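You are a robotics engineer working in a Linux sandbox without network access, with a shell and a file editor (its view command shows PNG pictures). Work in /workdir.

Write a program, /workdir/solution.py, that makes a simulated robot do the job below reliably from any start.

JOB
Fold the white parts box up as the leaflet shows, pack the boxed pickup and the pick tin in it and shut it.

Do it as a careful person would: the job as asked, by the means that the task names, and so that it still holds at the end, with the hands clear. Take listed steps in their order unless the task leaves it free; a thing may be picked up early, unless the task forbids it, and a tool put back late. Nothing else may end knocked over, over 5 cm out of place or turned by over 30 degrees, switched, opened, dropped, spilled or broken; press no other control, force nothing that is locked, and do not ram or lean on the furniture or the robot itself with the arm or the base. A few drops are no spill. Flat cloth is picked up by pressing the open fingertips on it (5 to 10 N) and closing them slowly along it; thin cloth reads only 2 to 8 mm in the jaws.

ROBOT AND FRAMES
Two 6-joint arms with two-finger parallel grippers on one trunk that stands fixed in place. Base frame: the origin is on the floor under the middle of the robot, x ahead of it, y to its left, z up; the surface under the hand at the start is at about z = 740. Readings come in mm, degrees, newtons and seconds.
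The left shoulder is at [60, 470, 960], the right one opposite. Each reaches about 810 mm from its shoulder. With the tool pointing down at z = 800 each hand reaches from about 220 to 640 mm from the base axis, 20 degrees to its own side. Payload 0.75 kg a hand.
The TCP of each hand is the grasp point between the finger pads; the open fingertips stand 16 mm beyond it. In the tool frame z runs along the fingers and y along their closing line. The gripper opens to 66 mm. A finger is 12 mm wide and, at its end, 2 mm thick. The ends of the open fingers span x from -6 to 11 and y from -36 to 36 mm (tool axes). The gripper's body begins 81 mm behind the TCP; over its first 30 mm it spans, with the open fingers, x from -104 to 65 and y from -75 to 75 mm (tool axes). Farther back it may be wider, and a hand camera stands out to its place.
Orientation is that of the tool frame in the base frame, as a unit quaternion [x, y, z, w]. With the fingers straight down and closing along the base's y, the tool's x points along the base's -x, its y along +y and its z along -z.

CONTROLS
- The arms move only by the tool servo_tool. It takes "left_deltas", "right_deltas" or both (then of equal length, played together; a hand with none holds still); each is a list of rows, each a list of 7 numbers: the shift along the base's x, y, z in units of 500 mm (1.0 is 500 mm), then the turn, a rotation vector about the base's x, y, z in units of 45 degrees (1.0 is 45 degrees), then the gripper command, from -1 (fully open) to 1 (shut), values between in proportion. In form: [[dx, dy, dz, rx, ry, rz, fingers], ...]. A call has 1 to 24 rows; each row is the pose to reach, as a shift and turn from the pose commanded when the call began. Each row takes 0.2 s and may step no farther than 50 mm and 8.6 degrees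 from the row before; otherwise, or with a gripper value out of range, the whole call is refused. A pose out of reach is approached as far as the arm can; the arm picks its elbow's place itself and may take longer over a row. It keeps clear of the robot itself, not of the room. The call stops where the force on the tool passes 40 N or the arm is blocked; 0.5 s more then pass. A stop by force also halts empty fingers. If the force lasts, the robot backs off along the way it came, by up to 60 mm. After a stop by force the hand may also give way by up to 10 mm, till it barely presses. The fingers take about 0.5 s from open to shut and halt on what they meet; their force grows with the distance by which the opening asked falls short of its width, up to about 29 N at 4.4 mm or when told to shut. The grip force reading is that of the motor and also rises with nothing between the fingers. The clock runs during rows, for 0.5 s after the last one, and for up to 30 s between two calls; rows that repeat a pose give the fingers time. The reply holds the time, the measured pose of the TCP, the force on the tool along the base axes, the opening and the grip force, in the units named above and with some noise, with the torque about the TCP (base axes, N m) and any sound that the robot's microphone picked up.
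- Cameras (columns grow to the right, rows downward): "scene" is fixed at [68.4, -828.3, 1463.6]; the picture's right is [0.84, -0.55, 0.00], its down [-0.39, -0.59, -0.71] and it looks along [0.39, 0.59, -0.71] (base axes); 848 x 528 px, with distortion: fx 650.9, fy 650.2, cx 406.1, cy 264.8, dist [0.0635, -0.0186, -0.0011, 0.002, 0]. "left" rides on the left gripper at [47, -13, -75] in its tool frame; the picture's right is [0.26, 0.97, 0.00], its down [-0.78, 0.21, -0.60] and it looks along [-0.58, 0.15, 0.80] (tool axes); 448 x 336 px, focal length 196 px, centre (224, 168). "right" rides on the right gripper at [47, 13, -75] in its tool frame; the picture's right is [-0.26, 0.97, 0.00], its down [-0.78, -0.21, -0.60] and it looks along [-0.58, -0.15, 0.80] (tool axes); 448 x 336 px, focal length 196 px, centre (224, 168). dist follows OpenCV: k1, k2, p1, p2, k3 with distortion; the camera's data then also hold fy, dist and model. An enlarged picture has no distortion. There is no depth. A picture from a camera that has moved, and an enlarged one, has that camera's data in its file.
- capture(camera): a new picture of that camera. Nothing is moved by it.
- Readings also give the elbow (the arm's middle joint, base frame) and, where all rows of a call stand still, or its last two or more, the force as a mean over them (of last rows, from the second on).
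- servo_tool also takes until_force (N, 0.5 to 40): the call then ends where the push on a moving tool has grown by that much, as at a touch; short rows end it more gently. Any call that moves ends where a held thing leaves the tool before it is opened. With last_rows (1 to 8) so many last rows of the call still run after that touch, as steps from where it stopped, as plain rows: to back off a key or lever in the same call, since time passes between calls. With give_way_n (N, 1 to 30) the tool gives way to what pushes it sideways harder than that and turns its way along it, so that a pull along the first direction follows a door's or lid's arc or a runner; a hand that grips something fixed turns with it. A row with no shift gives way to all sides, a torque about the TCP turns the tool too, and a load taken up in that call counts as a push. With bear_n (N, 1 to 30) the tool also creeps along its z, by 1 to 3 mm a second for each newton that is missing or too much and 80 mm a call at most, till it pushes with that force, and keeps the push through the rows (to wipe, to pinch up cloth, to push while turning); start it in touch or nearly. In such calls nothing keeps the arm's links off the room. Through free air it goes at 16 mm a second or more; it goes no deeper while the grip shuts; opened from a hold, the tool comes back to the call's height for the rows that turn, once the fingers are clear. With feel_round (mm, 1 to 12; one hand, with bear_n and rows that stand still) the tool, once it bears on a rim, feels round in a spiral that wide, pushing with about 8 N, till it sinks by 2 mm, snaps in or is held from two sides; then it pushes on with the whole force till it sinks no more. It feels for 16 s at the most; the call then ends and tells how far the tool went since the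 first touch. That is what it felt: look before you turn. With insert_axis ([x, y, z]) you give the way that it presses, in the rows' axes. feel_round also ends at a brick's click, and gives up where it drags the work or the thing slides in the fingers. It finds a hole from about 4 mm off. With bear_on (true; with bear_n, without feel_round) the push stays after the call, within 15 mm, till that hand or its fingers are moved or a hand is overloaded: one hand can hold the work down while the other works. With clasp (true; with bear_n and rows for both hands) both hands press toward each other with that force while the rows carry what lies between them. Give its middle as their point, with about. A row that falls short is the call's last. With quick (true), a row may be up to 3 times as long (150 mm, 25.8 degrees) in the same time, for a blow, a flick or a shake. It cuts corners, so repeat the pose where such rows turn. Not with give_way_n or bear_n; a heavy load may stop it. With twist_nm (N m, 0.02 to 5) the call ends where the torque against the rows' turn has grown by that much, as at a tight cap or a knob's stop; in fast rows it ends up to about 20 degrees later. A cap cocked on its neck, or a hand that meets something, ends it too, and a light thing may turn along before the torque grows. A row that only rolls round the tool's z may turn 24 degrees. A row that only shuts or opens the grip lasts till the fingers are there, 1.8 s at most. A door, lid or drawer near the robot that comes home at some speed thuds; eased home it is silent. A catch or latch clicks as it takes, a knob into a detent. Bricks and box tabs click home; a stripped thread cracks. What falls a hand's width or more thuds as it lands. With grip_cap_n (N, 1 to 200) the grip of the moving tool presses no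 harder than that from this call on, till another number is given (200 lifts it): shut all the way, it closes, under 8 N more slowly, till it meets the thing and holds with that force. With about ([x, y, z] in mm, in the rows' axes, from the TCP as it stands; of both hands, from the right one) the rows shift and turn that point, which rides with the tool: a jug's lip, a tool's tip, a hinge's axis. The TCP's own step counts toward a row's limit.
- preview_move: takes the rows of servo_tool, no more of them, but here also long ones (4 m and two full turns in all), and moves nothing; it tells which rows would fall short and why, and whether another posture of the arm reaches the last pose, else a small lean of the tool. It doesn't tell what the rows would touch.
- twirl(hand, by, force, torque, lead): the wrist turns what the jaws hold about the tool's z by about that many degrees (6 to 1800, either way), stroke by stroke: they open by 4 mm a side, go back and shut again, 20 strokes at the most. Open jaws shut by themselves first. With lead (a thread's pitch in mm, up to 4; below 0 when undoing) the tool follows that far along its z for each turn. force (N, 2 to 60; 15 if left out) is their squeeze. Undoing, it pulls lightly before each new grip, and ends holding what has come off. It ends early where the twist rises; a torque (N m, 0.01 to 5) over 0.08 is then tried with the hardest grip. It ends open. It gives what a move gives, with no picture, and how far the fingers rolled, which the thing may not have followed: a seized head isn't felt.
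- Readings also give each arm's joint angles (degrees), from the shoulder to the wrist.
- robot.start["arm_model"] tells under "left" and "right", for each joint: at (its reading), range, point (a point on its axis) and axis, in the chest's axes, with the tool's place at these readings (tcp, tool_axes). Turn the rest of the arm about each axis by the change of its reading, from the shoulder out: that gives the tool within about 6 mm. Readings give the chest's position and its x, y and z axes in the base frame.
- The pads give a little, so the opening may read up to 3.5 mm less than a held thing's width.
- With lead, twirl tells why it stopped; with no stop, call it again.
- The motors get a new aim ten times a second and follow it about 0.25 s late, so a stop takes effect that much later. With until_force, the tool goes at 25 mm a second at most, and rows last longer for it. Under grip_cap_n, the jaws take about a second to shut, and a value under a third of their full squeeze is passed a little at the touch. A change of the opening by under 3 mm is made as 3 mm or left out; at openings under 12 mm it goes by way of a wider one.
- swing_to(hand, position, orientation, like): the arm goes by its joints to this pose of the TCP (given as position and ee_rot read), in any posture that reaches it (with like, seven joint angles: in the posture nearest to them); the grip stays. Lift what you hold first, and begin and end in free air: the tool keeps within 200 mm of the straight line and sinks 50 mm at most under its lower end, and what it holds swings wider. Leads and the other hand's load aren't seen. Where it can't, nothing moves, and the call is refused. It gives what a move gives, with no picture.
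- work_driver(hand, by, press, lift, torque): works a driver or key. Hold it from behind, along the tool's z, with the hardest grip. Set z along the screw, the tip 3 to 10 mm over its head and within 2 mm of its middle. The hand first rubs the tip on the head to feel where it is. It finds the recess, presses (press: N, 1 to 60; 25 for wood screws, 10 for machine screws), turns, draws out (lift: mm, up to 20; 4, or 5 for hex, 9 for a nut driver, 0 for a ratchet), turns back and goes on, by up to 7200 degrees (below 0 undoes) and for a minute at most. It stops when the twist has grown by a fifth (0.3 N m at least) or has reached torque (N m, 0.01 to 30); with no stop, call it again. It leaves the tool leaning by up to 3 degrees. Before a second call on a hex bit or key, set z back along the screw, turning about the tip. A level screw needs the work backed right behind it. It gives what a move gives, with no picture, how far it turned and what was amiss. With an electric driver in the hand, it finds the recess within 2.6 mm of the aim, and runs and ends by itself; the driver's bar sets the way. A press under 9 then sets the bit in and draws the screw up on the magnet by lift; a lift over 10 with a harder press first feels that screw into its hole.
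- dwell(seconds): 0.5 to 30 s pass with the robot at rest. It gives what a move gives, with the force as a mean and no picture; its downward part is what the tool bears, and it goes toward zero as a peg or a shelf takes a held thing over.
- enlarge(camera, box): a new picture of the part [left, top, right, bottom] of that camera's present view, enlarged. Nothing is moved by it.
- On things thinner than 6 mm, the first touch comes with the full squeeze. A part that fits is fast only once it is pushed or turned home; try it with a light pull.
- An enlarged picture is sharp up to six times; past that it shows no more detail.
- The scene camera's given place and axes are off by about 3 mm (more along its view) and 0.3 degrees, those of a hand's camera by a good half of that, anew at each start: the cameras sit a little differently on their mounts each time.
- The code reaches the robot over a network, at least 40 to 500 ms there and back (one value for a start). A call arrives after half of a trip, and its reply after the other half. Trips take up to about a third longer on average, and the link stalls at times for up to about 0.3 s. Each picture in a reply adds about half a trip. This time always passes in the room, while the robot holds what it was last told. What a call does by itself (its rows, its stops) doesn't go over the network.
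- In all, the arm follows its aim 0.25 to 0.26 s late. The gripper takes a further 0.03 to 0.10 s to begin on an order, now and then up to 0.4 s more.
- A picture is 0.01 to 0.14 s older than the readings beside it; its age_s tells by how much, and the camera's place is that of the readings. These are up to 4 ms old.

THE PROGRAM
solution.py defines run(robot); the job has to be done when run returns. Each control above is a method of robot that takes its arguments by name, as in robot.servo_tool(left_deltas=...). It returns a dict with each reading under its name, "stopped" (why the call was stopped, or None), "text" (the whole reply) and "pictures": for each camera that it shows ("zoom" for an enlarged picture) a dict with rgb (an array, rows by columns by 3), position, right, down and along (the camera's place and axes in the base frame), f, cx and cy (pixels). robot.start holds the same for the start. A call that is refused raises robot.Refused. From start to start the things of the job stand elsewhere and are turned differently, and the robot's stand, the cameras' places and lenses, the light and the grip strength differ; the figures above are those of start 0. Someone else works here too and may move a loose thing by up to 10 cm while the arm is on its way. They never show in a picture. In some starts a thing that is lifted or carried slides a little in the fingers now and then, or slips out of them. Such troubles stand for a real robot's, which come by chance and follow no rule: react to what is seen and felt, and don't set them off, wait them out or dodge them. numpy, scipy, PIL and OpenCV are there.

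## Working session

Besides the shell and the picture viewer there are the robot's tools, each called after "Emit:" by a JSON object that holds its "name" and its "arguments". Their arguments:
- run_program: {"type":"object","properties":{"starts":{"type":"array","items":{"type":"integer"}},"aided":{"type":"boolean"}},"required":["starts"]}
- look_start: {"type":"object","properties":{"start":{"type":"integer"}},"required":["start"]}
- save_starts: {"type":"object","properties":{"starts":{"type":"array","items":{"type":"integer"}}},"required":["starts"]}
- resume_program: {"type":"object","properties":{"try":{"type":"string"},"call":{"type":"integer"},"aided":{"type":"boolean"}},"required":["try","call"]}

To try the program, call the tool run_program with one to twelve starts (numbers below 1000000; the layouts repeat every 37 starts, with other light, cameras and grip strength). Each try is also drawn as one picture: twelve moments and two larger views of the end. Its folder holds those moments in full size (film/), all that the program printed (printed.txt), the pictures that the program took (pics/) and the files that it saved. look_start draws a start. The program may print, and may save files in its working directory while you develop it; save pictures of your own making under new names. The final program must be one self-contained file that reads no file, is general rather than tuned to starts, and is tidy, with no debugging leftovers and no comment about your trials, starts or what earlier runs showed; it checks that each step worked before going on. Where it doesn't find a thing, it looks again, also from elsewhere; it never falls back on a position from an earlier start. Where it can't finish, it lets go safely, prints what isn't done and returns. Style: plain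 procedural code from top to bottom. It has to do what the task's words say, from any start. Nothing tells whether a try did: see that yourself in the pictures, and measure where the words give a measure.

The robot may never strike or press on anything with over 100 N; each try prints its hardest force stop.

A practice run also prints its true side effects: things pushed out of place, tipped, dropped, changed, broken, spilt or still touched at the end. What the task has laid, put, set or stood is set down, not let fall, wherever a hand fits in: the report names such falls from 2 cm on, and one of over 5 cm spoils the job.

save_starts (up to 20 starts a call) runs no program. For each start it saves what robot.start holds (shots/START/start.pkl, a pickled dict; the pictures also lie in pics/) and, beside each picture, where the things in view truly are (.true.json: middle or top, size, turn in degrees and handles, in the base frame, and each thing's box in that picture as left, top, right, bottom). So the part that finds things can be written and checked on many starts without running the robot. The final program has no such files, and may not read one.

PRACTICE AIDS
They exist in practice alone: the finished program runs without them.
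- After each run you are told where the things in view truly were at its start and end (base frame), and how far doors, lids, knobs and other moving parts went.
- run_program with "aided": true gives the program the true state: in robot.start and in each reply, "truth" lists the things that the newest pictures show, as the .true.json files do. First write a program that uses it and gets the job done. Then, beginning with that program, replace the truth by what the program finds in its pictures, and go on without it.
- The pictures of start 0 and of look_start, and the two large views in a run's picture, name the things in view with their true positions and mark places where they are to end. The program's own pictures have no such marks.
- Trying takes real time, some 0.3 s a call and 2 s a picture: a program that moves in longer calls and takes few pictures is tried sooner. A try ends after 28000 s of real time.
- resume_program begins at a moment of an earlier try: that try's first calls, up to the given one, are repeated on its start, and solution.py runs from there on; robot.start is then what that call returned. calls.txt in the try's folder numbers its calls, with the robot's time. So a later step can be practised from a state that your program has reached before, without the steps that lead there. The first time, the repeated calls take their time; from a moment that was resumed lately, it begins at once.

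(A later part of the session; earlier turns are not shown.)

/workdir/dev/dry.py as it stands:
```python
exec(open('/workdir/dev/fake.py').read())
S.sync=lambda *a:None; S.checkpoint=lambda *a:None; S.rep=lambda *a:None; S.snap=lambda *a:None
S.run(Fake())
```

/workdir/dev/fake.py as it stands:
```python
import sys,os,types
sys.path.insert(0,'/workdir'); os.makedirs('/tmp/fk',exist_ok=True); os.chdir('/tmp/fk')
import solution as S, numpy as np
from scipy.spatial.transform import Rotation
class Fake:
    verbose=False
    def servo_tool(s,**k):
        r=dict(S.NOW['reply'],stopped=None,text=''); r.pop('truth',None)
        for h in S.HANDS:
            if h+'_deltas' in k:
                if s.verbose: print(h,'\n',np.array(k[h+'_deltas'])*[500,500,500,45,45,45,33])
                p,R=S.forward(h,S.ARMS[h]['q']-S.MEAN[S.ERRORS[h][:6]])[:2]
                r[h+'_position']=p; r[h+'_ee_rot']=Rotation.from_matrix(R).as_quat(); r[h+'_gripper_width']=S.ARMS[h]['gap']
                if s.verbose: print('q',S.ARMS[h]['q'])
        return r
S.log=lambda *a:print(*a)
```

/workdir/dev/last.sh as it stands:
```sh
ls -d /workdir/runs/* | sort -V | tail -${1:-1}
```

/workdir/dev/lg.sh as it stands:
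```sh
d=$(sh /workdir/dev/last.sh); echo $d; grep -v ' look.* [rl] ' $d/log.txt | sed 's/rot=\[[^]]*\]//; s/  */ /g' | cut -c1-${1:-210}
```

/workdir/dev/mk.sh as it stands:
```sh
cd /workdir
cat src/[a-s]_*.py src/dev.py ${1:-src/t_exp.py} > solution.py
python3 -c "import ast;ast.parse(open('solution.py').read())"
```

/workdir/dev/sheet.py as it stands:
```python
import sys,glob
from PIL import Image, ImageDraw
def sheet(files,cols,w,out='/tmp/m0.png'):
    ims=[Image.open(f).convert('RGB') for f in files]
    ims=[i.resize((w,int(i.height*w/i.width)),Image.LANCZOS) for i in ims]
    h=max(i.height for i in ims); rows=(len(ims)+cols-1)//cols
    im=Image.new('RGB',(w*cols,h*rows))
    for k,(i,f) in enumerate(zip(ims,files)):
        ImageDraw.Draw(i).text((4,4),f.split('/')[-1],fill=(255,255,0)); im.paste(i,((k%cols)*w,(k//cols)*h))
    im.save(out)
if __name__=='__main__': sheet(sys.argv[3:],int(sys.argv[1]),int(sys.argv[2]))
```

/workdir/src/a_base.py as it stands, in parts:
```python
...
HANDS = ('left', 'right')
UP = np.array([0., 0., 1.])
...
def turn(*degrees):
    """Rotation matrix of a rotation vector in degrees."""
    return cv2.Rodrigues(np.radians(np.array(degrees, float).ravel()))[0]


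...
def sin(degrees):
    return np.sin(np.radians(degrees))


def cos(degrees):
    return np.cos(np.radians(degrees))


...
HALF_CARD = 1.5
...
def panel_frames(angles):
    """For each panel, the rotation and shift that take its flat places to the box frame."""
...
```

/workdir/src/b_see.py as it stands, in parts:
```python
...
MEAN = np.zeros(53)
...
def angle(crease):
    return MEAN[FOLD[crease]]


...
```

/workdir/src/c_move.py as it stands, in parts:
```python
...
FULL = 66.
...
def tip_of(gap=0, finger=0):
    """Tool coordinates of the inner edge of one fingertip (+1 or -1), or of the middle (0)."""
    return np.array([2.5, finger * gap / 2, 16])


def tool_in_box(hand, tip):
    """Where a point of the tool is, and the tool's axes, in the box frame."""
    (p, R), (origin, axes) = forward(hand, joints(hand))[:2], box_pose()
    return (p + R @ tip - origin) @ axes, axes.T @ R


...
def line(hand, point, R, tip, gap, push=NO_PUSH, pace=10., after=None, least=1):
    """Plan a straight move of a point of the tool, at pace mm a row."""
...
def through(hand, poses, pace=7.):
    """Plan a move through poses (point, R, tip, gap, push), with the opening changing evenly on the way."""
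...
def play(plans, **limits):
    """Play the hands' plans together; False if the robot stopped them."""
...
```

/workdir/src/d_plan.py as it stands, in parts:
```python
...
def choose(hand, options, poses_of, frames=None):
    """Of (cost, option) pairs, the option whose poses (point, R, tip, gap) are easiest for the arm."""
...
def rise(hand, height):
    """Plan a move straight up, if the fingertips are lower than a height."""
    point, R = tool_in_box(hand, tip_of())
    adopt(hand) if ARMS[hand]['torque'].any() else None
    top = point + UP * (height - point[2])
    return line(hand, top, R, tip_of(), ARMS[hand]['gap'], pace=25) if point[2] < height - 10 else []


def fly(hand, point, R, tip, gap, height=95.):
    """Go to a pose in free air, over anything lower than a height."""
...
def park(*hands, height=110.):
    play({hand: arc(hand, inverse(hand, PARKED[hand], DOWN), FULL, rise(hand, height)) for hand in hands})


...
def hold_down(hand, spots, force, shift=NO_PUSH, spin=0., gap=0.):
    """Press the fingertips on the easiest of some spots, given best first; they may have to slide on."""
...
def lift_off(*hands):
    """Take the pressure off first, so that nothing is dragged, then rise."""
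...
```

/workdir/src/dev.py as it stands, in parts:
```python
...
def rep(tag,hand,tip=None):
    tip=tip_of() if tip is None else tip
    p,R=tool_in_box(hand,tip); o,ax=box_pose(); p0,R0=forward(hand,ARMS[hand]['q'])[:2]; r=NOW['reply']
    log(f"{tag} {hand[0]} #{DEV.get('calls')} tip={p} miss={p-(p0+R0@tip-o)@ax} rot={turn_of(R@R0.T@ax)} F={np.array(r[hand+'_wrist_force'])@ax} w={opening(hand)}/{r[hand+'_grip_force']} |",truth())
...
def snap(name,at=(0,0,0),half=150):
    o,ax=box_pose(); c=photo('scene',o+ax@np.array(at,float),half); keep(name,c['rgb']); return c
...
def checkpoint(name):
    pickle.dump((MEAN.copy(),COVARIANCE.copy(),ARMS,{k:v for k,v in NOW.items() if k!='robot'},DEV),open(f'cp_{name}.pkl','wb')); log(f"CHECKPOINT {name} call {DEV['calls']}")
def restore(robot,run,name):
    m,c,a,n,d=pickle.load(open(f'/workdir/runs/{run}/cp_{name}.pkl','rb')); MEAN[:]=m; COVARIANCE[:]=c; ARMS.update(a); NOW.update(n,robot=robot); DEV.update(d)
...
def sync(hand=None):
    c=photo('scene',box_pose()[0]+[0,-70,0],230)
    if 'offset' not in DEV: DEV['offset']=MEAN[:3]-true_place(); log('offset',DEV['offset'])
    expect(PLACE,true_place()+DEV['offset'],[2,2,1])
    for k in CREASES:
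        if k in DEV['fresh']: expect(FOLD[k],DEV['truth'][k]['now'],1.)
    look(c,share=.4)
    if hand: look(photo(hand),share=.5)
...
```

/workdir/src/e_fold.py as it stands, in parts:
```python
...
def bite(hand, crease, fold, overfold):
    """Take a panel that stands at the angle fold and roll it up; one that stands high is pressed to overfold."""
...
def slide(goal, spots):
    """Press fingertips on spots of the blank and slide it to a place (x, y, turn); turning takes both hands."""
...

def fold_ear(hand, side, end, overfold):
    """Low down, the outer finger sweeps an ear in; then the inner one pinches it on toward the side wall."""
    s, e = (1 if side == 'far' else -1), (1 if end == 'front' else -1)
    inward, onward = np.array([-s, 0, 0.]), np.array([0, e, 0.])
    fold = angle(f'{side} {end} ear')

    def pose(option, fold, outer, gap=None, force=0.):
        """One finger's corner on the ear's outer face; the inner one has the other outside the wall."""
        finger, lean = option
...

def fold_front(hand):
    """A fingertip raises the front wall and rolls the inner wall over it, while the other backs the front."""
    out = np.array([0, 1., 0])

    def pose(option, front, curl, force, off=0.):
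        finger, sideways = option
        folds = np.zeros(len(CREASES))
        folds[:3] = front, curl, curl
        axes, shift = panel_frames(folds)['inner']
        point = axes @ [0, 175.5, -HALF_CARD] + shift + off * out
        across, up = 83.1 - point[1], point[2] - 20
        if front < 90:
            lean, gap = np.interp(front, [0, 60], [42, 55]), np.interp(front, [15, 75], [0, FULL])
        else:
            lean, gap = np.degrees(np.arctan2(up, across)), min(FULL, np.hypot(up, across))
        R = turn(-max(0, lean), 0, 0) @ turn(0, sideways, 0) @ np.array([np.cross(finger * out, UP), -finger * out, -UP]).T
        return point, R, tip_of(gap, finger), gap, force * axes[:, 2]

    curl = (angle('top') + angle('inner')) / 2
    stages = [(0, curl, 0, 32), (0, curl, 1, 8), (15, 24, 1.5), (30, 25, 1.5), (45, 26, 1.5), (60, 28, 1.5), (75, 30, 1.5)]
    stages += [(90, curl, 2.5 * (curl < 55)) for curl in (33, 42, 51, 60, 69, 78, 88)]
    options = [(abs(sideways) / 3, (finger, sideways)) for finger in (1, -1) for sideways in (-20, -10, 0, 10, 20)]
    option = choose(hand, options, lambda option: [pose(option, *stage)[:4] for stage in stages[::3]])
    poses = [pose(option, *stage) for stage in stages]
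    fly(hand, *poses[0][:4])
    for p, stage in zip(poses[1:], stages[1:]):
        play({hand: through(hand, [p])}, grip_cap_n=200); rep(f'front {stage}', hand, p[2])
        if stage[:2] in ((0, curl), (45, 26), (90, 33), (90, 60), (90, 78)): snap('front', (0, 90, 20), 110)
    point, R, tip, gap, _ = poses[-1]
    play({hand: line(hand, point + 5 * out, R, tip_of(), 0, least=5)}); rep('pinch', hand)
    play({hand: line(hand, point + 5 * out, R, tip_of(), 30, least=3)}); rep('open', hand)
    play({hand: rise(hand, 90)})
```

```bash
cd /workdir; sh dev/lg.sh 230; d=$(sh dev/last.sh); python3 dev/sheet.py 3 600 $d/s0*flat.png $(ls $d/s0*scene.png | tail -1)
```

```text
/workdir/runs/027_start12
 choose left margin 25 cost 0.2 #25
 choose right margin 25 cost 0.0 #1
130 r #158 tip=[ 62.8 -15.6 35.7] miss=[ 2.8 -0.6 0.3] F=[ 7. 3. -0.6] w=0.0/23.6 | Sf=129 Sn=82 Eff=-1 Efn=-7 Ebn=-7 box=375,-88,741,2 t0
145 4 r #159 tip=[ 58.1 -15.4 31.9] miss=[ 6. -0.4 4.5] F=[7. 3.3 2.6] w=0.0/23.8 | Sf=137 Sn=82 Eff=-2 Efn=-7 Ebf=-2 Ebn=-7 box=375,-88,741,2 t0
152 6 r #160 tip=[ 56.6 -15. 29.9] miss=[7.3 0. 6.9] F=[ 1.6 -2.4 13.7] w=0.0/23.3 | Sf=140 Sn=82 Eff=-6 Efn=-7 Ebf=-6 Ebn=-7 box=375,-88,741,1 t0
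158 9 r #161 tip=[ 55.2 -15. 27.9] miss=[8. 0. 8.9] F=[ 2.2 -3.5 17.1] w=0.0/23.8 | Sf=143 Sn=82 Eff=-12 Efn=-7 Ebf=-13 Ebn=-7 box=375,-88,741,1 t0
162 12 r #162 tip=[ 54. -14.9 26.2] miss=[ 7.9 0.1 10. ] F=[ 3.2 -2. 23.8] w=0.0/23.1 | Sf=146 Sn=82 Eff=-20 Efn=-7 Ebf=-20 Ebn=-7 box=375,-88,741,1 t0
166 16 r #163 tip=[ 52.6 -14.9 24.8] miss=[ 7.5 0.1 11.4] F=[ 4.4 -2.6 24.9] w=0.0/23.6 | Sf=149 Sn=82 Eff=-26 Efn=-7 Ebf=-27 Ebn=-7 box=375,-88,741,1 t0
170 20 r #164 tip=[ 51.8 -14.7 23. ] miss=[ 7.4 0.3 12.5] F=[ 1.4 -3.6 31. ] w=0.0/23.0 | Sf=151 Sn=82 Eff=-35 Efn=-7 Ebf=-35 Ebn=-7 box=375,-88,741,1 t0
back r #166 tip=[107.7 -16.4 40.5] miss=[ 1.7 -1.4 0.7] F=[-5.1 -3. 0.8] w=0.0/23.4 | Sf=88 Sn=82 Eff=-20 Efn=-7 Ebf=-20 Ebn=-7 box=375,-88,742,1 t0
up r #167 tip=[108.2 -18.2 87.8] miss=[ 0.5 -1.8 2.8] F=[ 1.1 1.1 -2.4] w=0.0/23.3 | Sf=88 Sn=82 Eff=-20 Efn=-7 Ebf=-20 Ebn=-7 box=375,-88,742,1 t0
 look43 s 317/479 Sf=87 Sn=81 Eff=-20 Efn=-7 Ebf=-20 Ebn=-7 box=377.4,-91.1,1.5 || Sf=88 Sn=82 Eff=-20 Efn=-7 Ebf=-20 Ebn=-7 box=375,-88,742,1 t0
 choose right margin 24 cost 0.0 #0
130 r #171 tip=[-58.9 -15. 36.1] miss=[ 1.1 -0. 0.7] F=[-3. -2.3 1.9] w=0.0/23.1 | Sf=88 Sn=133 Eff=-20 Efn=-7 Ebf=-20 Ebn=-7 box=375,-88,741,2 t0
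145 4 r #172 tip=[-52.9 -14.8 30.6] miss=[-0.7 0.2 3.2] F=[-7.8 -6.3 10.4] w=0.0/23.2 | Sf=88 Sn=143 Eff=-20 Efn=-12 Ebf=-20 Ebn=-12 box=375,-87,741,2 t0
152 6 r #173 tip=[-50.2 -14.9 28.1] miss=[-1. 0.1 5.1] F=[-11.8 -9.7 17.9] w=0.0/23.5 | Sf=88 Sn=147 Eff=-20 Efn=-20 Ebf=-20 Ebn=-20 box=376,-87,741,2 t0
158 9 r #174 tip=[-48.3 -14.4 26. ] miss=[-1.1 0.6 7. ] F=[-11.3 -8. 22.8] w=0.0/23.8 | Sf=88 Sn=150 Eff=-20 Efn=-28 Ebf=-20 Ebn=-28 box=376,-87,741,2 t0
162 12 r #175 tip=[-47.4 -14.7 24.6] miss=[-1.3 0.3 8.4] F=[-12.2 -8.3 24.5] w=0.0/23.9 | Sf=88 Sn=152 Eff=-20 Efn=-36 Ebf=-20 Ebn=-36 box=376,-87,741,2 t0
back r #177 tip=[-106. -14.8 40.9] miss=[0. 0.2 1.1] F=[ 2.5 3.6 -1.9] w=0.0/23.1 | Sf=88 Sn=88 Eff=-20 Efn=-20 Ebf=-20 Ebn=-20 box=376,-87,742,2 t0
up r #178 tip=[-106.6 -14.9 86. ] miss=[-0.6 -0.1 1. ] F=[-0.1 0.7 -2.6] w=0.0/23.3 | Sf=88 Sn=88 Eff=-20 Efn=-20 Ebf=-20 Ebn=-20 box=376,-87,742,2 t0
 look45 s 320/371 Sf=87 Sn=88 Eff=-20 Efn=-20 Ebf=-20 Ebn=-20 box=379.3,-90.3,1.9 || Sf=88 Sn=88 Eff=-20 Efn=-20 Ebf=-20 Ebn=-20 box=376,-87,742,2 t0
 look46 s 369/407 Sf=87 Sn=88 Eff=-20 Efn=-20 Ebf=-20 Ebn=-20 box=379.5,-90.4,1.8 || Ebn=-20 box=377,-87,742,2 t0
CHECKPOINT flatsides call 182
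```

```bash
cd /workdir
python3 - <<'E'
s=open('/workdir/src/e_fold.py').read()
a=s.index('def fold_ear'); b=s.index('def fold_front')
s=s[:a]+'''def fold_ear(hand, side, end):
    """Low down, the outer finger sweeps an ear in; then the inner one pinches it flat to the side wall."""
    s, e = (1 if side == 'far' else -1), (1 if end == 'front' else -1)
    inward, onward = np.array([-s, 0, 0.]), np.array([0, e, 0.])
    fold = angle(f'{side} {end} ear')

    def pose(option, outer, fold, gap, force=0.):
        """One finger's corner on the ear's outer face; the inner one has the other outside the wall."""
        finger, lean = option
        along, across = sin(fold) * inward + cos(fold) * onward, cos(fold) * inward - sin(fold) * onward
        point = np.array([s * 86.5, e * 79, 10 if outer else 13]) + 44 * along - HALF_CARD * across
        gap += 0 if outer else 44 * sin(fold)
        R = turn((4 if outer else -4) * np.cross(inward, UP)) @ turn(lean * np.cross(UP, onward)) @ np.array(
            [np.cross(finger * inward, UP), -finger * inward, -UP]).T
        tip = tip_of(gap, finger if outer else -finger) - [6 * np.sign(onward @ R[:, 0]), 0, 0]
        return point, R, tip, gap, force * across

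    sweep = [(True, min(fold, 0) - 24, 44), (True, 0, 36, .5)] + [(True, fold, 30, 1.2) for fold in range(20, 101, 20)]
    sweep += [(True, fold, 30) for fold in (80, 55, 30)]
    pinch = [(False, max(fold, 50) - 25, 17)] + [(False, fold, 9, 1) for fold in (60, 80, 100)]
    pinch += [(False, 120, 6), (False, 140, 4), (False, 158, 2), (False, 175, 0), (False, 176, 0), (False, 177, 0)]
    pinch += [(False, 150, 8), (False, 120, 12), (False, 95, 14), (False, 70, 15)]
    strokes = [sweep, pinch] if fold < 30 else [pinch]
    options = [(abs(lean - 20) / 2, (finger, lean)) for finger in (1, -1) for lean in (12, 20, 28)]
    option = choose(hand, options, lambda option: [pose(option, *stage)[:4] for stroke in strokes for stage in stroke[::3]])
    for stroke in strokes:
        poses = [pose(option, *stage) for stage in stroke]
        fly(hand, *poses[0][:4], height=75)
        for part in (poses[1:4], poses[4:7], poses[7:10]):
            play({hand: through(hand, part)}, grip_cap_n=15); rep('ear', hand, part[-1][2])
        if poses[10:]: play({hand: through(hand, poses[10:])})
    play({hand: rise(hand, 85)})


'''+s[b:]
open('/workdir/src/e_fold.py','w').write(s)
E
cat > src/t_exp.py <<'E'
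def run(robot):
    restore(robot,'027_start12','flatsides')
    hold_down('left',[(0,60),(0,110)],15,gap=FULL)
    for side in ('far','near'): fold_ear('right',side,'back'); sync()
    lift_off('left'); park(*HANDS)
    slide(np.array([380,-62,0]),{'right':[(0,-20)]}); sync()
    hold_down('right',[(0,-60),(0,-110)],15,gap=FULL)
    for side in ('far','near'): fold_ear('left',side,'front'); sync()
    lift_off('right'); park(*HANDS); sync()
    slide(np.array([365,-165,MEAN[2]]),{'right':[(0,-20)]}); sync()
    for i in range(2):
        bite('right','top',angle('top')+angle('inner'),100); sync('right')
    slide(np.array([370,-62,MEAN[2]]),{'right':[(0,-20)]}); 
    park('right'); sync(); checkpoint('curled')
    hold_down('right',[(0,-50),(0,-110)],15,gap=FULL)
    fold_front('left'); sync('left')
    lift_off('right'); park(*HANDS); sync(); checkpoint('front')
E
sed -i 's/slide(np.array(\[380,-62,0\])/slide(np.array([380,-62,MEAN[2]])/' src/t_exp.py
sh dev/mk.sh; python3 dev/dry.py 2>&1 | cut -c1-250| head -30
```

```text
  choose left margin 25 cost 0.4 #33
  choose right margin 25 cost 0.0 #1
  choose right margin 11 cost 4.0 #5
  choose right margin 25 cost 0.4 #13
  choose right margin 25 cost 0.3 #17
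  choose left margin 23 cost 4.0 #5
  choose left margin 16 cost 4.0 #0
  choose right margin 25 cost 0.3 #17
  choose right margin 20 cost 0.0 #10
  gripped 0 expected 61.8
  choose right margin 20 cost 0.0 #10
  gripped 0 expected 61.8
  choose right margin 24 cost 0.6 #37
  choose right margin 25 cost 0.3 #17
  choose left margin 16 cost 3.3 #8
```

Emit:
{"name": "resume_program", "arguments": {"try": "runs/027_start12", "call": 182, "aided": true}}

```text
start 12: the program ran to its end; ended at 674 s after 120 calls; force stops 0; side effects: none; picture: runs/028_start12/film.png
truly, at the start (base frame, mm): white parts box middle [425.0, -79.0, 741.0], turned -175.0 degrees; boxed pickup middle [501.0, 188.0, 750.0], turned -14.0 degrees; white parts box inside top [425.0, -81.0, 743.0], turned -175.0 degrees; pick tin middle [392.0, 169.0, 749.0], turned -171.0 degrees; white parts box right side middle [313.0, -88.0, 741.0], turned to -0.0 degrees (shut 90.0, open 0.0); white parts box right back ear middle [321.0, -194.0, 741.0], turned to 0.0 degrees (shut 90.0, open 0.0); white parts box back wall middle [433.0, -186.0, 741.0], turned to -0.0 degrees (shut 90.0, open 0.0); white parts box right front ear middle [304.0, 20.0, 741.0], turned to -0.0 degrees (shut 90.0, open 0.0); white parts box front wall middle [416.0, 28.0, 741.0], turned to -0.0 degrees (shut 90.0, open 0.0); white parts box right lid wing middle [340.0, -299.0, 741.0], turned to 0.0 degrees (shut 90.0, open 0.0); white parts box inner wall middle [412.0, 85.0, 741.0], turned to -0.0 degrees (shut 90.0, open 0.0); white parts box wall top middle [414.0, 57.0, 741.0], turned to -0.0 degrees (shut 90.0, open 0.0); white parts box lid middle [441.0, -287.0, 741.0], turned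 to 0.0 degrees (shut 90.0, open 0.0); white parts box left side middle [536.0, -70.0, 741.0], turned to 0.0 degrees (shut 90.0, open 0.0); white parts box left back ear middle [545.0, -176.0, 741.0], turned to 0.0 degrees (shut 90.0, open 0.0); green power lead middle [390.0, 421.0, 743.0]
truly, at the end (base frame, mm): white parts box middle [366.0, -58.0, 741.0], turned -172.0 degrees; boxed pickup middle [501.0, 188.0, 750.0], turned -14.0 degrees; white parts box inside top [366.0, -60.0, 743.0], turned -172.0 degrees; pick tin middle [392.0, 169.0, 749.0], turned -171.0 degrees; green power lead middle [390.0, 421.0, 743.0]; bush nut middle [341.0, -555.0, 753.0], turned -90.0 degrees; white parts box lid flap middle [410.0, -361.0, 742.0], turned to 0.0 degrees (shut 90.0, open 0.0); white parts box right lid wing middle [296.0, -283.0, 742.0], turned to 0.2 degrees (shut 90.0, open 0.0); bush nut middle [341.0, -597.0, 753.0], turned -90.0 degrees; green power plug middle [483.0, 388.0, 745.0], turned -90.0 degrees; green power plug middle [483.0, 452.0, 745.0], turned -90.0 degrees; red jack plug middle [473.0, 527.0, 747.0], turned -90.0 degrees; white parts box lid middle [396.0, -265.0, 742.0], turned to -0.0 degrees (shut 90.0, open 0.0); bush nut middle [341.0, -639.0, 753.0], turned -90.0 degrees; peg board middle [324.0, -660.0, 749.0], turned -90.0 degrees; white parts box left lid wing middle [497.0, -254.0, 742.0], turned to 0.2 degrees (shut 90.0, open 0.0)
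truly, parts that move: white parts box right side turns from 90 (shut) to 0 (open) degrees: -0 at the start, -0 to 151.9 on the way, 88.9 at the end; white parts box right back ear turns from 90 (shut) to 0 (open) degrees: 0 at the start, -37.2 to 172 on the way, 97.3 at the end; white parts box back wall turns from 90 (shut) to 0 (open) degrees: -0 at the start, -0 to 0.1 on the way, 0 at the end; white parts box right front ear turns from 90 (shut) to 0 (open) degrees: -0 at the start, -36.9 to 172 on the way, 89.4 at the end; white parts box front wall turns from 90 (shut) to 0 (open) degrees: -0 at the start, -0.2 to 90.7 on the way, 51 at the end; white parts box right lid wing turns from 90 (shut) to 0 (open) degrees: 0 at the start, 0 to 0.3 on the way, 0.2 at the end; white parts box inner wall turns from 90 (shut) to 0 (open) degrees: -0 at the start, -0.3 to 61.6 on the way, 33.2 at the end; white parts box wall top turns from 90 (shut) to 0 (open) degrees: -0 at the start, -0 to 97.4 on the way, 56.7 at the end
```

```bash
cd /workdir; sh dev/lg.sh 200 | grep -v 'choose\|gripped\|press'; d=$(sh dev/last.sh); python3 dev/sheet.py 3 600 $d/s0*front.png $(ls $d/s0*scene.png | tail -1)
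```

```text
/workdir/runs/028_start12
ear r #187 tip=[ 61. -111. 11.3] miss=[1.7 2.6 1.3] F=[ 3.9 0.6 -1.9] w=29.9/0.1 | Sf=88 Sn=88 Eff=-20 Efn=-20 Ebf=37 Ebn=-20 box=375,-85,741,2 t0
ear r #188 tip=[ 46.4 -68.4 11.4] miss=[3.5 4.4 1.4] F=[-3.6 -2.6 1. ] w=29.6/0.2 | Sf=86 Sn=88 Eff=-20 Efn=-20 Ebf=107 Ebn=-20 box=375,-85,741,2 t0
ear r #189 tip=[ 67.2 -116.1 10.8] miss=[1.4 1.7 0.8] F=[-2.9 -1. 0.7] w=29.6/0.0 | Sf=87 Sn=88 Eff=-20 Efn=-20 Ebf=54 Ebn=-20 box=375,-85,741,2 t0
ear r #191 tip=[ 44.5 -70.4 13.7] miss=[1.6 2.4 0.7] F=[-3.9 -2.7 1.7] w=51.0/0.0 | Sf=86 Sn=88 Eff=-20 Efn=-20 Ebf=103 Ebn=-20 box=375,-85,741,2 t0
ear r #192 tip=[ 69.7 -39.4 13.1] miss=[ 1.1 -0.7 0.1] F=[-2.2 -1.6 1.3] w=16.7/0.7 | Sf=87 Sn=88 Eff=-20 Efn=-20 Ebf=162 Ebn=-20 box=375,-85,741,2 t0
ear r #193 tip=[ 81. -37.5 13.3] miss=[-1.7 -2.3 0.3] F=[-8.9 -7.3 5.4] w=7.8/17.8 | Sf=91 Sn=88 Eff=-20 Efn=-20 Ebf=172 Ebn=-20 box=376,-84,741,2 t0
 look47 s 199/279 Sf=85 Sn=88 Eff=-20 Efn=-20 Ebf=95 Ebn=-20 box=378.4,-87.3,1.9 || Sf=86 Sn=88 Eff=-20 Efn=-20 Ebf=95 Ebn=-20 box=376,-84,741,2 t0
ear r #198 tip=[ -65.3 -115.8 5.6] miss=[-5.9 -2.1 -4.4] F=[-11.8 -10.4 11.6] w=32.0/5.8 | Sf=86 Sn=88 Eff=-20 Efn=-20 Ebf=95 Ebn=3 box=390,-76,741,5 t0
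ear r #199 tip=[-47.7 -79.8 6.7] miss=[-4.8 -6.9 -3.3] F=[-15. -17. 17.] w=32.3/6.8 | Sf=86 Sn=92 Eff=-20 Efn=-20 Ebf=95 Ebn=26 box=401,-68,741,10 t0
ear r #200 tip=[ -65.2 -117. 7.3] miss=[ 0.6 0.8 -2.7] F=[ 2.7 1.3 -3.3] w=30.3/0.1 | Sf=86 Sn=88 Eff=-20 Efn=-20 Ebf=95 Ebn=3 box=401,-68,741,10 t0
ear r #202 tip=[-41.9 -77.5 12.6] miss=[ 1. -4.6 -0.4] F=[-2.8 -5. 2.3] w=50.7/0.1 | Sf=86 Sn=92 Eff=-20 Efn=-20 Ebf=94 Ebn=77 box=401,-68,741,10 t0
ear r #203 tip=[-57.4 -44.8 14.2] miss=[11.2 -6.1 1.2] F=[ 1.9 -2. 2.9] w=18.4/1.1 | Sf=86 Sn=76 Eff=-20 Efn=-19 Ebf=94 Ebn=172 box=397,-71,741,7 t0
ear r #204 tip=[-67.6 -42.2 13.9] miss=[15.1 -7.1 0.9] F=[ 5.9 -0.4 -0.4] w=6.1/20.2 | Sf=86 Sn=90 Eff=-20 Efn=-18 Ebf=94 Ebn=172 box=391,-74,741,4 t0
 look48 s 285/422 Sf=85 Sn=80 Eff=-20 Efn=-18 Ebf=95 Ebn=99 box=393.4,-77.9,3.9 || Sf=86 Sn=81 Eff=-20 Efn=-18 Ebf=94 Ebn=98 box=391,-75,741,4 t0
 look49 s 357/421 Sf=85 Sn=80 Eff=-20 Efn=-19 Ebf=94 Ebn=98 box=385.1,-66.7,3.9 || Sf=86 Sn=81 Eff=-20 Efn=-18 Ebf=94 Ebn=98 box=382,-63,741,4 t0
ear l #220 tip=[ 61.8 112.2 13. ] miss=[ 2.4 -1.5 3. ] F=[ 5.2 -3.3 -3.2] w=30.3/0.5 | Sf=87 Sn=81 Eff=40 Efn=-18 Ebf=94 Ebn=98 box=383,-63,741,4 t0
ear l #221 tip=[46. 70.8 13.7] miss=[ 3.1 -2. 3.7] F=[-3.2 5.5 1.4] w=30.3/0.1 | Sf=85 Sn=81 Eff=103 Efn=-18 Ebf=94 Ebn=98 box=383,-63,741,4 t0
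ear l #222 tip=[ 69.9 116.8 14.2] miss=[ 4.1 -1. 4.2] F=[-3. 2.4 0.8] w=30.3/0.0 | Sf=84 Sn=81 Eff=51 Efn=-18 Ebf=94 Ebn=98 box=383,-63,741,4 t0
ear l #224 tip=[41.1 70.3 14.1] miss=[-1.8 -2.6 1.1] F=[-2.1 2.8 1.8] w=51.0/0.3 | Sf=85 Sn=81 Eff=101 Efn=-18 Ebf=94 Ebn=98 box=383,-63,741,4 t0
ear l #225 tip=[71.2 38.9 13.3] miss=[2.6 0.1 0.3] F=[-0.3 1.8 1.1] w=17.0/1.5 | Sf=92 Sn=81 Eff=160 Ebf=94 Ebn=98 box=383,-63,741,4 t0
ear l #226 tip=[83.5 36.5 12.6] miss=[ 0.8 1.4 -0.4] F=[-6.1 8.7 3.5] w=7.8/16.8 | Sf=92 Sn=81 Eff=172 Ebf=94 Ebn=98 box=383,-63,741,4 t0
 look50 s 296/355 Sf=85 Sn=80 Eff=94 Efn=-19 Ebf=94 Ebn=98 box=385.8,-66.1,4.3 || Sf=86 Sn=81 Eff=94 Ebf=94 Ebn=98 box=383,-63,741,4 t0
ear l #231 tip=[-57.5 112.6 9.9] miss=[ 1.9 -1.1 -0.1] F=[-2.5 4.4 0.9] w=30.6/0.2 | Sf=86 Sn=82 Eff=94 Efn=41 Ebf=94 Ebn=98 box=383,-63,741,4 t0
ear l #232 tip=[-42.9 71.7 9.3] miss=[-0. -1.1 -0.7] F=[-2.5 5.8 1.7] w=30.3/0.2 | Sf=86 Sn=84 Eff=94 Efn=106 Ebf=94 Ebn=98 box=383,-63,741,4 t0
ear l #233 tip=[-64.3 117.4 10. ] miss=[ 1.5 -0.4 -0. ] F=[ 3.2 -4.7 -2.3] w=30.3/0.0 | Sf=86 Sn=82 Eff=94 Efn=53 Ebf=94 Ebn=98 box=383,-63,741,4 t0
ear l #235 tip=[-43.9 70.1 13.6] miss=[-1. -2.7 0.6] F=[-2.6 5.2 1.2] w=50.7/0.0 | Sf=86 Sn=82 Eff=94 Efn=103 Ebf=94 Ebn=98 box=383,-63,741,4 t0
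ear l #236 tip=[-69.5 38.2 12.2] miss=[-0.9 -0.6 -0.8] F=[-2.2 6.8 2.5] w=17.0/0.3 | Sf=86 Sn=91 Eff=94 Efn=162 Ebf=94 Ebn=98 box=383,-63,741,4 t0
ear l #237 tip=[-81.3 36.3 12.6] miss=[ 1.4 1.2 -0.4] F=[-1.4 5.8 8.3] w=7.8/21.9 | Sf=86 Sn=92 Eff=94 Efn=172 Ebf=94 Ebn=98 box=383,-63,741,4 t0
 look51 s 246/338 Sf=85 Sn=83 Eff=94 Efn=93 Ebf=94 Ebn=98 box=386.5,-66.3,4.2 || Sf=86 Sn=85 Eff=94 Efn=93 Ebf=94 Ebn=98 box=384,-63,741,4 t0
 look52 s 369/437 Sf=85 Sn=83 Eff=94 Efn=93 Ebf=95 Ebn=98 box=386.5,-66.3,4.3 || box=384,-63,741,4 t0
 look53 s 324/413 Sf=85 Sn=84 Eff=94 Efn=93 Ebf=94 Ebn=98 box=370.1,-161.4,4.9 || Sf=86 Sn=85 Eff=93 Efn=92 Ebf=94 Ebn=98 box=367,-157,742,5 t0
done inset 5 r #254 tip=[ -0.2 127.2 5.6] miss=[-0.2 -1.3 1.7] F=[ 3.9 6.5 14.5] w=55.8/5.7 | Sf=86 Sn=85 Eff=93 Efn=92 Ebf=94 Ebn=98 T=29 I=19 box=370,-159,741,6 t0
 look54 s 275/368 Sf=85 Sn=84 Eff=93 Efn=93 Ebf=94 Ebn=98 T=9 I=4 box=372.9,-167.5,6.4 || Sf=86 Sn=85 Eff=93 Efn=92 Ebf=94 Ebn=98 T=9 I=4 box=370,-164,742,6 t0
done inset 5 r #262 tip=[ 0.2 126.7 5.4] miss=[ 0.2 -1.5 1.7] F=[ 2.7 4.7 19.9] w=55.4/5.3 | Sf=86 Sn=85 Eff=93 Efn=92 Ebf=94 Ebn=98 T=33 I=27 box=371,-164,741,7 t0
 look56 s 291/393 Sf=85 Sn=84 Eff=93 Efn=93 Ebf=94 Ebn=98 T=11 I=7 box=373.1,-170.8,7.3 || Sf=86 Sn=85 Eff=93 Efn=92 Ebf=94 Ebn=98 T=11 I=7 box=370,-167,742,7 t0
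 look58 s 374/439 Sf=85 Sn=84 Eff=93 Efn=93 Ebf=94 Ebn=98 T=11 I=8 box=370.9,-67.4,7.6 || Ebn=98 I=7 box=368,-64,741,8 t0
CHECKPOINT curled call 272
front (0, np.float64(9.317440809257896), 1, 8) l #277 tip=[ 1.2 184.8 11.6] miss=[ 1.2 2.8 -1.2] F=[-3.8 8. 3.1] w=0.0/5.8 | Sf=86 Sn=86 Eff=93 Efn=92 Ebf=94 Ebn=98 T=9 I=7 box=367,-65,741,7 t0
front (15, 24, 1.5) l #279 tip=[ 3.6 154.7 52.1] miss=[3.6 0.8 1.7] F=[ 0.2 3.3 -2.3] w=0.0/6.0 | Sf=86 Sn=86 Eff=93 Efn=92 Ebf=94 Ebn=98 F=10 T=32 I=24 box=368,-67,741,7 t0
front (30, 25, 1.5) l #280 tip=[ 3.3 138.3 68.5] miss=[3.3 0.9 0.6] F=[ 0.5 3.4 -2.9] w=16.0/0.0 | Sf=86 Sn=86 Eff=93 Efn=92 Ebf=94 Ebn=98 F=25 T=33 I=23 box=368,-67,741,7 t0
front (45, 26, 1.5) l #281 tip=[ 3. 118.1 79.9] miss=[ 3. 1.1 -0.1] F=[-2.9 3.7 2.3] w=32.6/0.0 | Sf=86 Sn=86 Eff=93 Efn=92 Ebf=94 Ebn=98 F=40 T=34 I=23 box=368,-67,741,7 t0
front (60, 28, 1.5) l #283 tip=[ 2.3 93.5 85.3] miss=[ 2.3 0.6 -0.3] F=[-2.8 4.7 2.2] w=49.3/0.0 | Sf=86 Sn=86 Eff=93 Efn=92 Ebf=94 Ebn=98 F=62 T=29 I=19 box=368,-67,741,7 t0
front (75, 30, 1.5) l #284 tip=[ 3.2 68.2 85.3] miss=[ 3.2 -0.3 1.3] F=[-2.5 3.9 3.9] w=66.0/0.0 | Sf=86 Sn=86 Eff=93 Efn=92 Ebf=94 Ebn=98 F=80 T=29 I=18 box=368,-67,741,7 t0
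front (90, 33, 2.5) l #285 tip=[ 2.6 48.4 72.8] miss=[ 2.6 2.9 -1.5] F=[-0.8 5.3 5.4] w=66.0/0.0 | Sf=86 Sn=86 Eff=93 Efn=92 Ebf=94 Ebn=98 F=91 T=40 I=22 box=368,-67,741,7 t0
front (90, 42, 2.5) l #287 tip=[ 2.8 43.1 62.7] miss=[ 2.8 1.9 -0.2] F=[0.2 1.9 1.2] w=60.2/0.1 | Sf=86 Sn=86 Eff=94 Efn=94 Ebf=94 Ebn=98 F=91 T=58 I=23 box=368,-67,741,7 t0
front (90, 51, 2.5) l #288 tip=[ 3. 41.7 52.1] miss=[3. 1. 1.3] F=[-1. 2.3 4.3] w=52.7/2.2 | Sf=87 Sn=87 Eff=96 Efn=96 Ebf=94 Ebn=98 F=90 T=74 I=25 box=368,-67,741,7 t0
front (90, 60, 0.0) l #289 tip=[ 2.9 41.5 44. ] miss=[ 2.9 -2.1 4.8] F=[-3.3 4.6 5.1] w=42.2/2.2 | Sf=89 Sn=89 Eff=92 Efn=92 Ebf=94 Ebn=98 F=89 T=87 I=25 box=368,-67,741,7 t0
 STOP stopped in row 3 (left hand): the held thing left the tool; the commanded pose is now the measured one
front (90, 69, 0.0) l #291 tip=[ 2.4 46.6 35. ] miss=[0. 0. 0.] F=[-0.4 1.3 4.3] w=34.3/4.8 | Sf=90 Sn=90 Eff=91 Efn=91 Ebf=94 Ebn=98 F=89 T=97 I=30 box=368,-67,741,7 t0
 STOP stopped in row 4 (left hand): the held thing left the tool; the commanded pose is now the measured one
front (90, 78, 0.0) l #292 tip=[ 2.4 55.7 26. ] miss=[0. 0. 0.] F=[ 2.2 -4.5 5. ] w=23.1/3.1 | Sf=90 Sn=90 Eff=91 Efn=91 Ebf=94 Ebn=98 F=90 T=97 I=56 box=368,-67,741,7 t0
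front (90, 88, 0.0) l #294 tip=[ 2.4 63.6 25.3] miss=[ 2.4 -7. 8.5] F=[-1.2 1.3 9.6] w=19.0/30.2 | Sf=90 Sn=90 Eff=90 Efn=90 Ebf=94 Ebn=97 F=89 T=97 I=61 box=368,-67,741,7 t0
pinch l #295 tip=[ 2.5 70.3 25.1] miss=[ 2.5 -5.3 8.3] F=[-2.3 3.6 8.4] w=19.0/30.3 | Sf=90 Sn=90 Eff=90 Efn=90 Ebf=94 Ebn=97 F=89 T=97 I=62 box=368,-67,741,7 t0
open l #296 tip=[ 0.9 72.2 19.6] miss=[ 0.9 -3.4 2.7] F=[ 0.2 -1.4 2.8] w=30.3/1.2 | Sf=90 Sn=90 Eff=90 Efn=90 Ebf=94 Ebn=97 F=89 T=97 I=61 box=368,-66,741,7 t0
 look64 s 184/291 Sf=89 Sn=89 Eff=89 Efn=89 Ebf=94 Ebn=97 F=50 T=56 I=33 box=369.1,-61.3,8.2 || Sf=89 Sn=89 Eff=89 Efn=89 Ebf=94 Ebn=97 F=51 T=57 I=33 box=366,-58,741,8 t0
 look66 s 309/375 Sf=88 Sn=89 Eff=90 Efn=89 Ebf=94 Ebn=98 F=50 T=56 I=33 box=369.2,-61.4,8.1 || Ebn=97 T=57 box=366,-58,741,8 t0
CHECKPOINT front call 302
```

```bash
cd /workdir
python3 - <<'E'
s=open('/workdir/src/e_fold.py').read()
s=s.replace("10 if outer else 13]","8.5 + 15 * sin(lean)]")
a=s.index('def fold_front')
s=s[:a]+'''def fold_front(hand):
    """A fingertip raises the front wall and rolls the inner wall over it, while the other backs the front."""
    out = np.array([0, 1., 0])

    def pose(option, folds, along, force=0., off=0.):
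        finger, sideways = option
        axes, shift = panel_frames(np.r_[folds, np.zeros(11)])['inner']
        point = axes @ [0, 139.5 + along, -HALF_CARD] + shift + off * out
        across, up = 83.1 - point[1], point[2] - 14
        if folds[0] < 90:
            lean, gap = np.interp(folds[0], [0, 60], [42, 55]), np.interp(folds[0], [15, 75], [0, FULL])
        else:
            lean, gap = np.clip(np.degrees(np.arctan2(up, across)), 0, 55), min(FULL, np.hypot(up, across))
        R = turn(-lean, 0, 0) @ turn(0, sideways, 0) @ np.array([np.cross(finger * out, UP), -finger * out, -UP]).T
        return point, R, tip_of(gap, finger), gap, force * axes[:, 2]

    now = (0, angle('top'), angle('inner'))
    stages = [(now, 36, 0, 32), (now, 36, .5, 8)] + [((front, 28, 24), 36, 1.2) for front in range(15, 76, 15)]
    stages += [((90, 38, 26), 37, 2), ((90, 54, 30), 38, 2), ((90, 68, 34), 39, 2), ((90, 78, 42), 41, 1), ((90, 84, 52), 43), ((90, 86, 64), 44)]
    stages += [((90, 80, 81), 44), ((90, 66, 104), 44), ((90, 58, 121), 44)]
    options = [(abs(sideways) / 3, (finger, sideways)) for finger in (1, -1) for sideways in (-20, -10, 0, 10, 20)]
    option = choose(hand, options, lambda option: [pose(option, *stage)[:4] for stage in stages[::3]])
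    poses = [pose(option, *stage) for stage in stages]
    fly(hand, *poses[0][:4])
    for p, stage in zip(poses[1:], stages[1:]):
        for _ in range(3):
            if play({hand: through(hand, [p])}, grip_cap_n=200): break
        if stage[0][0] == 90: rep(f'front {stage}', hand, p[2])
    point, R, tip, gap, _ = poses[-1]
    point = point + 4.5 * out
    play({hand: line(hand, point, R, tip_of(), 0, least=5)}); rep('pinch', hand); snap('front', (0, 90, 20), 110); checkpoint('pinched')
    play({hand: line(hand, point, turn(-25, 0, 0) @ R, tip_of(), 0, least=5)}); rep('roll', hand)
    play({hand: line(hand, point, R, tip_of(), 0, least=5)}); rep('back', hand)
    play({hand: line(hand, point, R, tip_of(), 30, least=3)}); rep('open', hand)
    play({hand: rise(hand, 90)})
'''
open('/workdir/src/e_fold.py','w').write(s)
E
cat > src/t_exp.py <<'E'
def run(robot):
    restore(robot,'028_start12','curled')
    hold_down('right',[(0,-50),(0,-110)],15,gap=FULL)
    fold_front('left'); sync('left')
    lift_off('right'); park(*HANDS); sync(); checkpoint('front')
E
sh dev/mk.sh; python3 dev/dry.py 2>&1 | cut -c1-250| head -30
```

```text
  choose right margin 25 cost 0.2 #21
  choose left margin 12 cost 3.3 #8
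```

Emit:
{"name": "resume_program", "arguments": {"try": "runs/028_start12", "call": 272, "aided": true}}

```text
start 12: the program ran to its end; ended at 680 s after 31 calls; force stops 0; side effects: none; picture: runs/029_start12/film.png
truly, at the start (base frame, mm): white parts box middle [425.0, -79.0, 741.0], turned -175.0 degrees; boxed pickup middle [501.0, 188.0, 750.0], turned -14.0 degrees; white parts box inside top [425.0, -81.0, 743.0], turned -175.0 degrees; pick tin middle [392.0, 169.0, 749.0], turned -171.0 degrees; white parts box right side middle [313.0, -88.0, 741.0], turned to -0.0 degrees (shut 90.0, open 0.0); white parts box right back ear middle [321.0, -194.0, 741.0], turned to 0.0 degrees (shut 90.0, open 0.0); white parts box back wall middle [433.0, -186.0, 741.0], turned to -0.0 degrees (shut 90.0, open 0.0); white parts box right front ear middle [304.0, 20.0, 741.0], turned to -0.0 degrees (shut 90.0, open 0.0); white parts box front wall middle [416.0, 28.0, 741.0], turned to -0.0 degrees (shut 90.0, open 0.0); white parts box right lid wing middle [340.0, -299.0, 741.0], turned to 0.0 degrees (shut 90.0, open 0.0); white parts box inner wall middle [412.0, 85.0, 741.0], turned to -0.0 degrees (shut 90.0, open 0.0); white parts box wall top middle [414.0, 57.0, 741.0], turned to -0.0 degrees (shut 90.0, open 0.0); white parts box lid middle [441.0, -287.0, 741.0], turned to 0.0 degrees (shut 90.0, open 0.0); white parts box left side middle [536.0, -70.0, 741.0], turned to 0.0 degrees (shut 90.0, open 0.0); white parts box left back ear middle [545.0, -176.0, 741.0], turned to 0.0 degrees (shut 90.0, open 0.0); green power lead middle [390.0, 421.0, 743.0]
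truly, at the end (base frame, mm): white parts box middle [366.0, -50.0, 742.0], turned -172.0 degrees; boxed pickup middle [501.0, 188.0, 750.0], turned -14.0 degrees; white parts box inside top [366.0, -51.0, 743.0], turned -172.0 degrees; pick tin middle [392.0, 169.0, 749.0], turned -171.0 degrees; green power lead middle [390.0, 421.0, 743.0]; bush nut middle [341.0, -555.0, 753.0], turned -90.0 degrees; white parts box lid flap middle [406.0, -354.0, 742.0], turned to 0.0 degrees (shut 90.0, open 0.0); bush nut middle [341.0, -597.0, 753.0], turned -90.0 degrees; green power plug middle [483.0, 388.0, 745.0], turned -90.0 degrees; white parts box right lid wing middle [293.0, -274.0, 742.0], turned to 0.2 degrees (shut 90.0, open 0.0); green power plug middle [483.0, 452.0, 745.0], turned -90.0 degrees; red jack plug middle [473.0, 527.0, 747.0], turned -90.0 degrees; bush nut middle [341.0, -639.0, 753.0], turned -90.0 degrees; white parts box lid middle [393.0, -257.0, 741.0], turned to 0.1 degrees (shut 90.0, open 0.0); peg board middle [324.0, -660.0, 749.0], turned -90.0 degrees; white parts box left lid wing middle [495.0, -247.0, 742.0], turned to 0.2 degrees (shut 90.0, open 0.0)
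truly, parts that move: white parts box right side turns from 90 (shut) to 0 (open) degrees: -0 at the start, -0 to 92 on the way, 88.7 at the end; white parts box right back ear turns from 90 (shut) to 0 (open) degrees: 0 at the start, -19.7 to 172 on the way, 97.4 at the end; white parts box back wall turns from 90 (shut) to 0 (open) degrees: -0 at the start, -1.3 to 0.3 on the way, -0.1 at the end; white parts box right front ear turns from 90 (shut) to 0 (open) degrees: -0 at the start, -19.5 to 172 on the way, 89.2 at the end; white parts box front wall turns from 90 (shut) to 0 (open) degrees: -0 at the start, -0.2 to 90.6 on the way, 52 at the end; white parts box right lid wing turns from 90 (shut) to 0 (open) degrees: 0 at the start, 0 to 0.3 on the way, 0.2 at the end; white parts box inner wall turns from 90 (shut) to 0 (open) degrees: -0 at the start, -0.3 to 103.2 on the way, 57.4 at the end; white parts box wall top turns from 90 (shut) to 0 (open) degrees: -0 at the start, -0 to 98 on the way, 56.1 at the end
```

```bash
cd /workdir; sh dev/lg.sh 230 | grep -v 'choose\|gripped\|press' | sed 's/Ebf=[0-9]* Ebn=[0-9]*//'; d=$(sh dev/last.sh); python3 dev/sheet.py 3 600 $d/s0*front.png $(ls $d/s0*scene.png | tail -1)
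```

```text
/workdir/runs/029_start12
front ((90, 38, 26), 37, 2) l #283 tip=[ 1.9 44.1 77.9] miss=[ 1.9 -0.6 2.4] F=[-0.9 2.4 6.6] w=66.0/0.8 | Sf=86 Sn=86 Eff=93 Efn=92  F=90 T=37 I=23 box=368,-67,741,7 t0
front ((90, 54, 30), 38, 2) l #284 tip=[ 1.8 38.2 64. ] miss=[ 1.8 -0.1 2.1] F=[-1.7 1.8 4.3] w=66.0/1.1 | Sf=86 Sn=86 Eff=93 Efn=93  F=90 T=56 I=24 box=368,-67,741,7 t0
front ((90, 68, 34), 39, 2) l #285 tip=[ 1.8 36.9 50.5] miss=[1.8 0.3 2.1] F=[-0.5 1.7 4.6] w=57.8/1.0 | Sf=87 Sn=87 Eff=95 Efn=95  F=89 T=76 I=25 box=368,-67,741,7 t0
front ((90, 78, 42), 41, 1) l #286 tip=[ 1.9 37.8 37.8] miss=[ 1.9 -0.7 3.1] F=[-1.4 4. 4. ] w=50.0/1.4 | Sf=89 Sn=89 Eff=94 Efn=94  F=91 T=91 I=26 box=368,-67,741,7 t0
front ((90, 84, 52), 43) l #287 tip=[ 1.3 39.8 29.2] miss=[ 1.3 -3.9 5.9] F=[-1.3 2.7 4.4] w=41.1/2.9 | Sf=90 Sn=90 Eff=93 Efn=93  F=90 T=98 I=30 box=368,-67,741,7 t0
 STOP stopped in row 3 (left hand): the held thing left the tool; the commanded pose is now the measured one
front ((90, 86, 64), 44) l #289 tip=[ 0.6 49.7 17.9] miss=[ 0.6 -1.6 2.4] F=[ 1.2 -2.8 4.3] w=32.6/1.2 | Sf=90 Sn=90 Eff=92 Efn=92  F=90 T=98 I=51 box=368,-67,741,7 t0
front ((90, 80, 81), 44) l #290 tip=[-0.3 56.7 14.6] miss=[-0.3 -2.3 2.1] F=[-0.5 -0.4 6.3] w=25.5/4.1 | Sf=90 Sn=90 Eff=91 Efn=91  F=90 T=98 I=59 box=368,-65,741,8 t0
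front ((90, 66, 104), 44) l #291 tip=[-1.3 64.6 15.3] miss=[-1.3 -1.5 3.1] F=[ 1.6 -5.2 -0.3] w=21.4/17.9 | Sf=90 Sn=90 Eff=90 Efn=90  F=89 T=90 I=72 box=367,-62,742,8 t0
front ((90, 58, 121), 44) l #292 tip=[-1.5 70.3 15.8] miss=[-1.5 -3.1 3.7] F=[ 3.1 -6.7 -0.1] w=18.7/21.9 | Sf=90 Sn=90 Eff=90 Efn=90  F=89 T=84 I=82 box=366,-62,742,8 t0
pinch l #293 tip=[ 0.3 76.2 15.9] miss=[ 0.3 -1.7 3.7] F=[-0.9 2.1 -0.2] w=13.3/18.0 | Sf=90 Sn=90 Eff=90 Efn=90  F=89 T=72 I=101 box=368,-63,742,7 t0
CHECKPOINT pinched call 294
roll l #295 tip=[-0.7 76.9 13.9] miss=[-0.7 -1. 1.8] F=[ 4.5 -9.3 1. ] w=20.7/29.9 | Sf=90 Sn=90 Eff=90 Efn=90  F=89 T=65 I=100 B=-1 box=367,-60,744,8 t2
back l #296 tip=[ 0.4 77.8 13.4] miss=[ 0.4 -0.1 1.2] F=[-4.1 7.1 5.4] w=12.9/20.6 | Sf=89 Sn=89 Eff=90 Efn=90  F=90 T=71 I=103 box=368,-62,741,8 t0
open l #297 tip=[-0.2 78.5 10.9] miss=[-0.2 0.6 -1.2] F=[-1.6 4. 1.8] w=29.9/0.5 | Sf=89 Sn=89 Eff=90 Efn=89  F=88 T=72 I=83 box=367,-54,741,8 t0
 look60 s 170/286 Sf=89 Sn=89 Eff=89 Efn=89  F=51 T=56 I=57 box=368.6,-52.9,7.6 || Sf=89 Sn=89 Eff=89 Efn=89 Ebf=94 Ebn=97 F=52 T=56 I=57 box=366,-50,742,8 t0
 look62 s 299/359 Sf=88 Sn=89 Eff=89 Efn=89  F=51 T=55 I=57 box=368.7,-52.9,7.5 || box=366,-50,742,8 t0
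CHECKPOINT front call 303
```

```bash
cd /workdir; cat > src/t_exp.py <<'E'
def run(robot):
    restore(robot,'029_start12','pinched'); hand='left'
    point,R=tool_in_box(hand,tip_of()); point[2]-=3
    def hold(tag,n=8): play({hand: line(hand, point, R, tip_of(), 0, least=n)}); rep(tag, hand)
    hold('hold'); hold('hold')
    for a in (4,8,0):
        play({hand: line(hand, point, turn(a,0,0)@R, tip_of(), 0, least=5)}); rep(f'roll {a}', hand)
    hold('hold'); snap('front', (0, 90, 20), 110)
    play({hand: line(hand, point, R, tip_of(), 30, least=3)}); rep('open', hand)
    play({hand: rise(hand, 90)}); rep('up',hand)
    lift_off('right'); park(*HANDS); sync(); checkpoint('front')
E
sh dev/mk.sh
```

```text
(no output)
```

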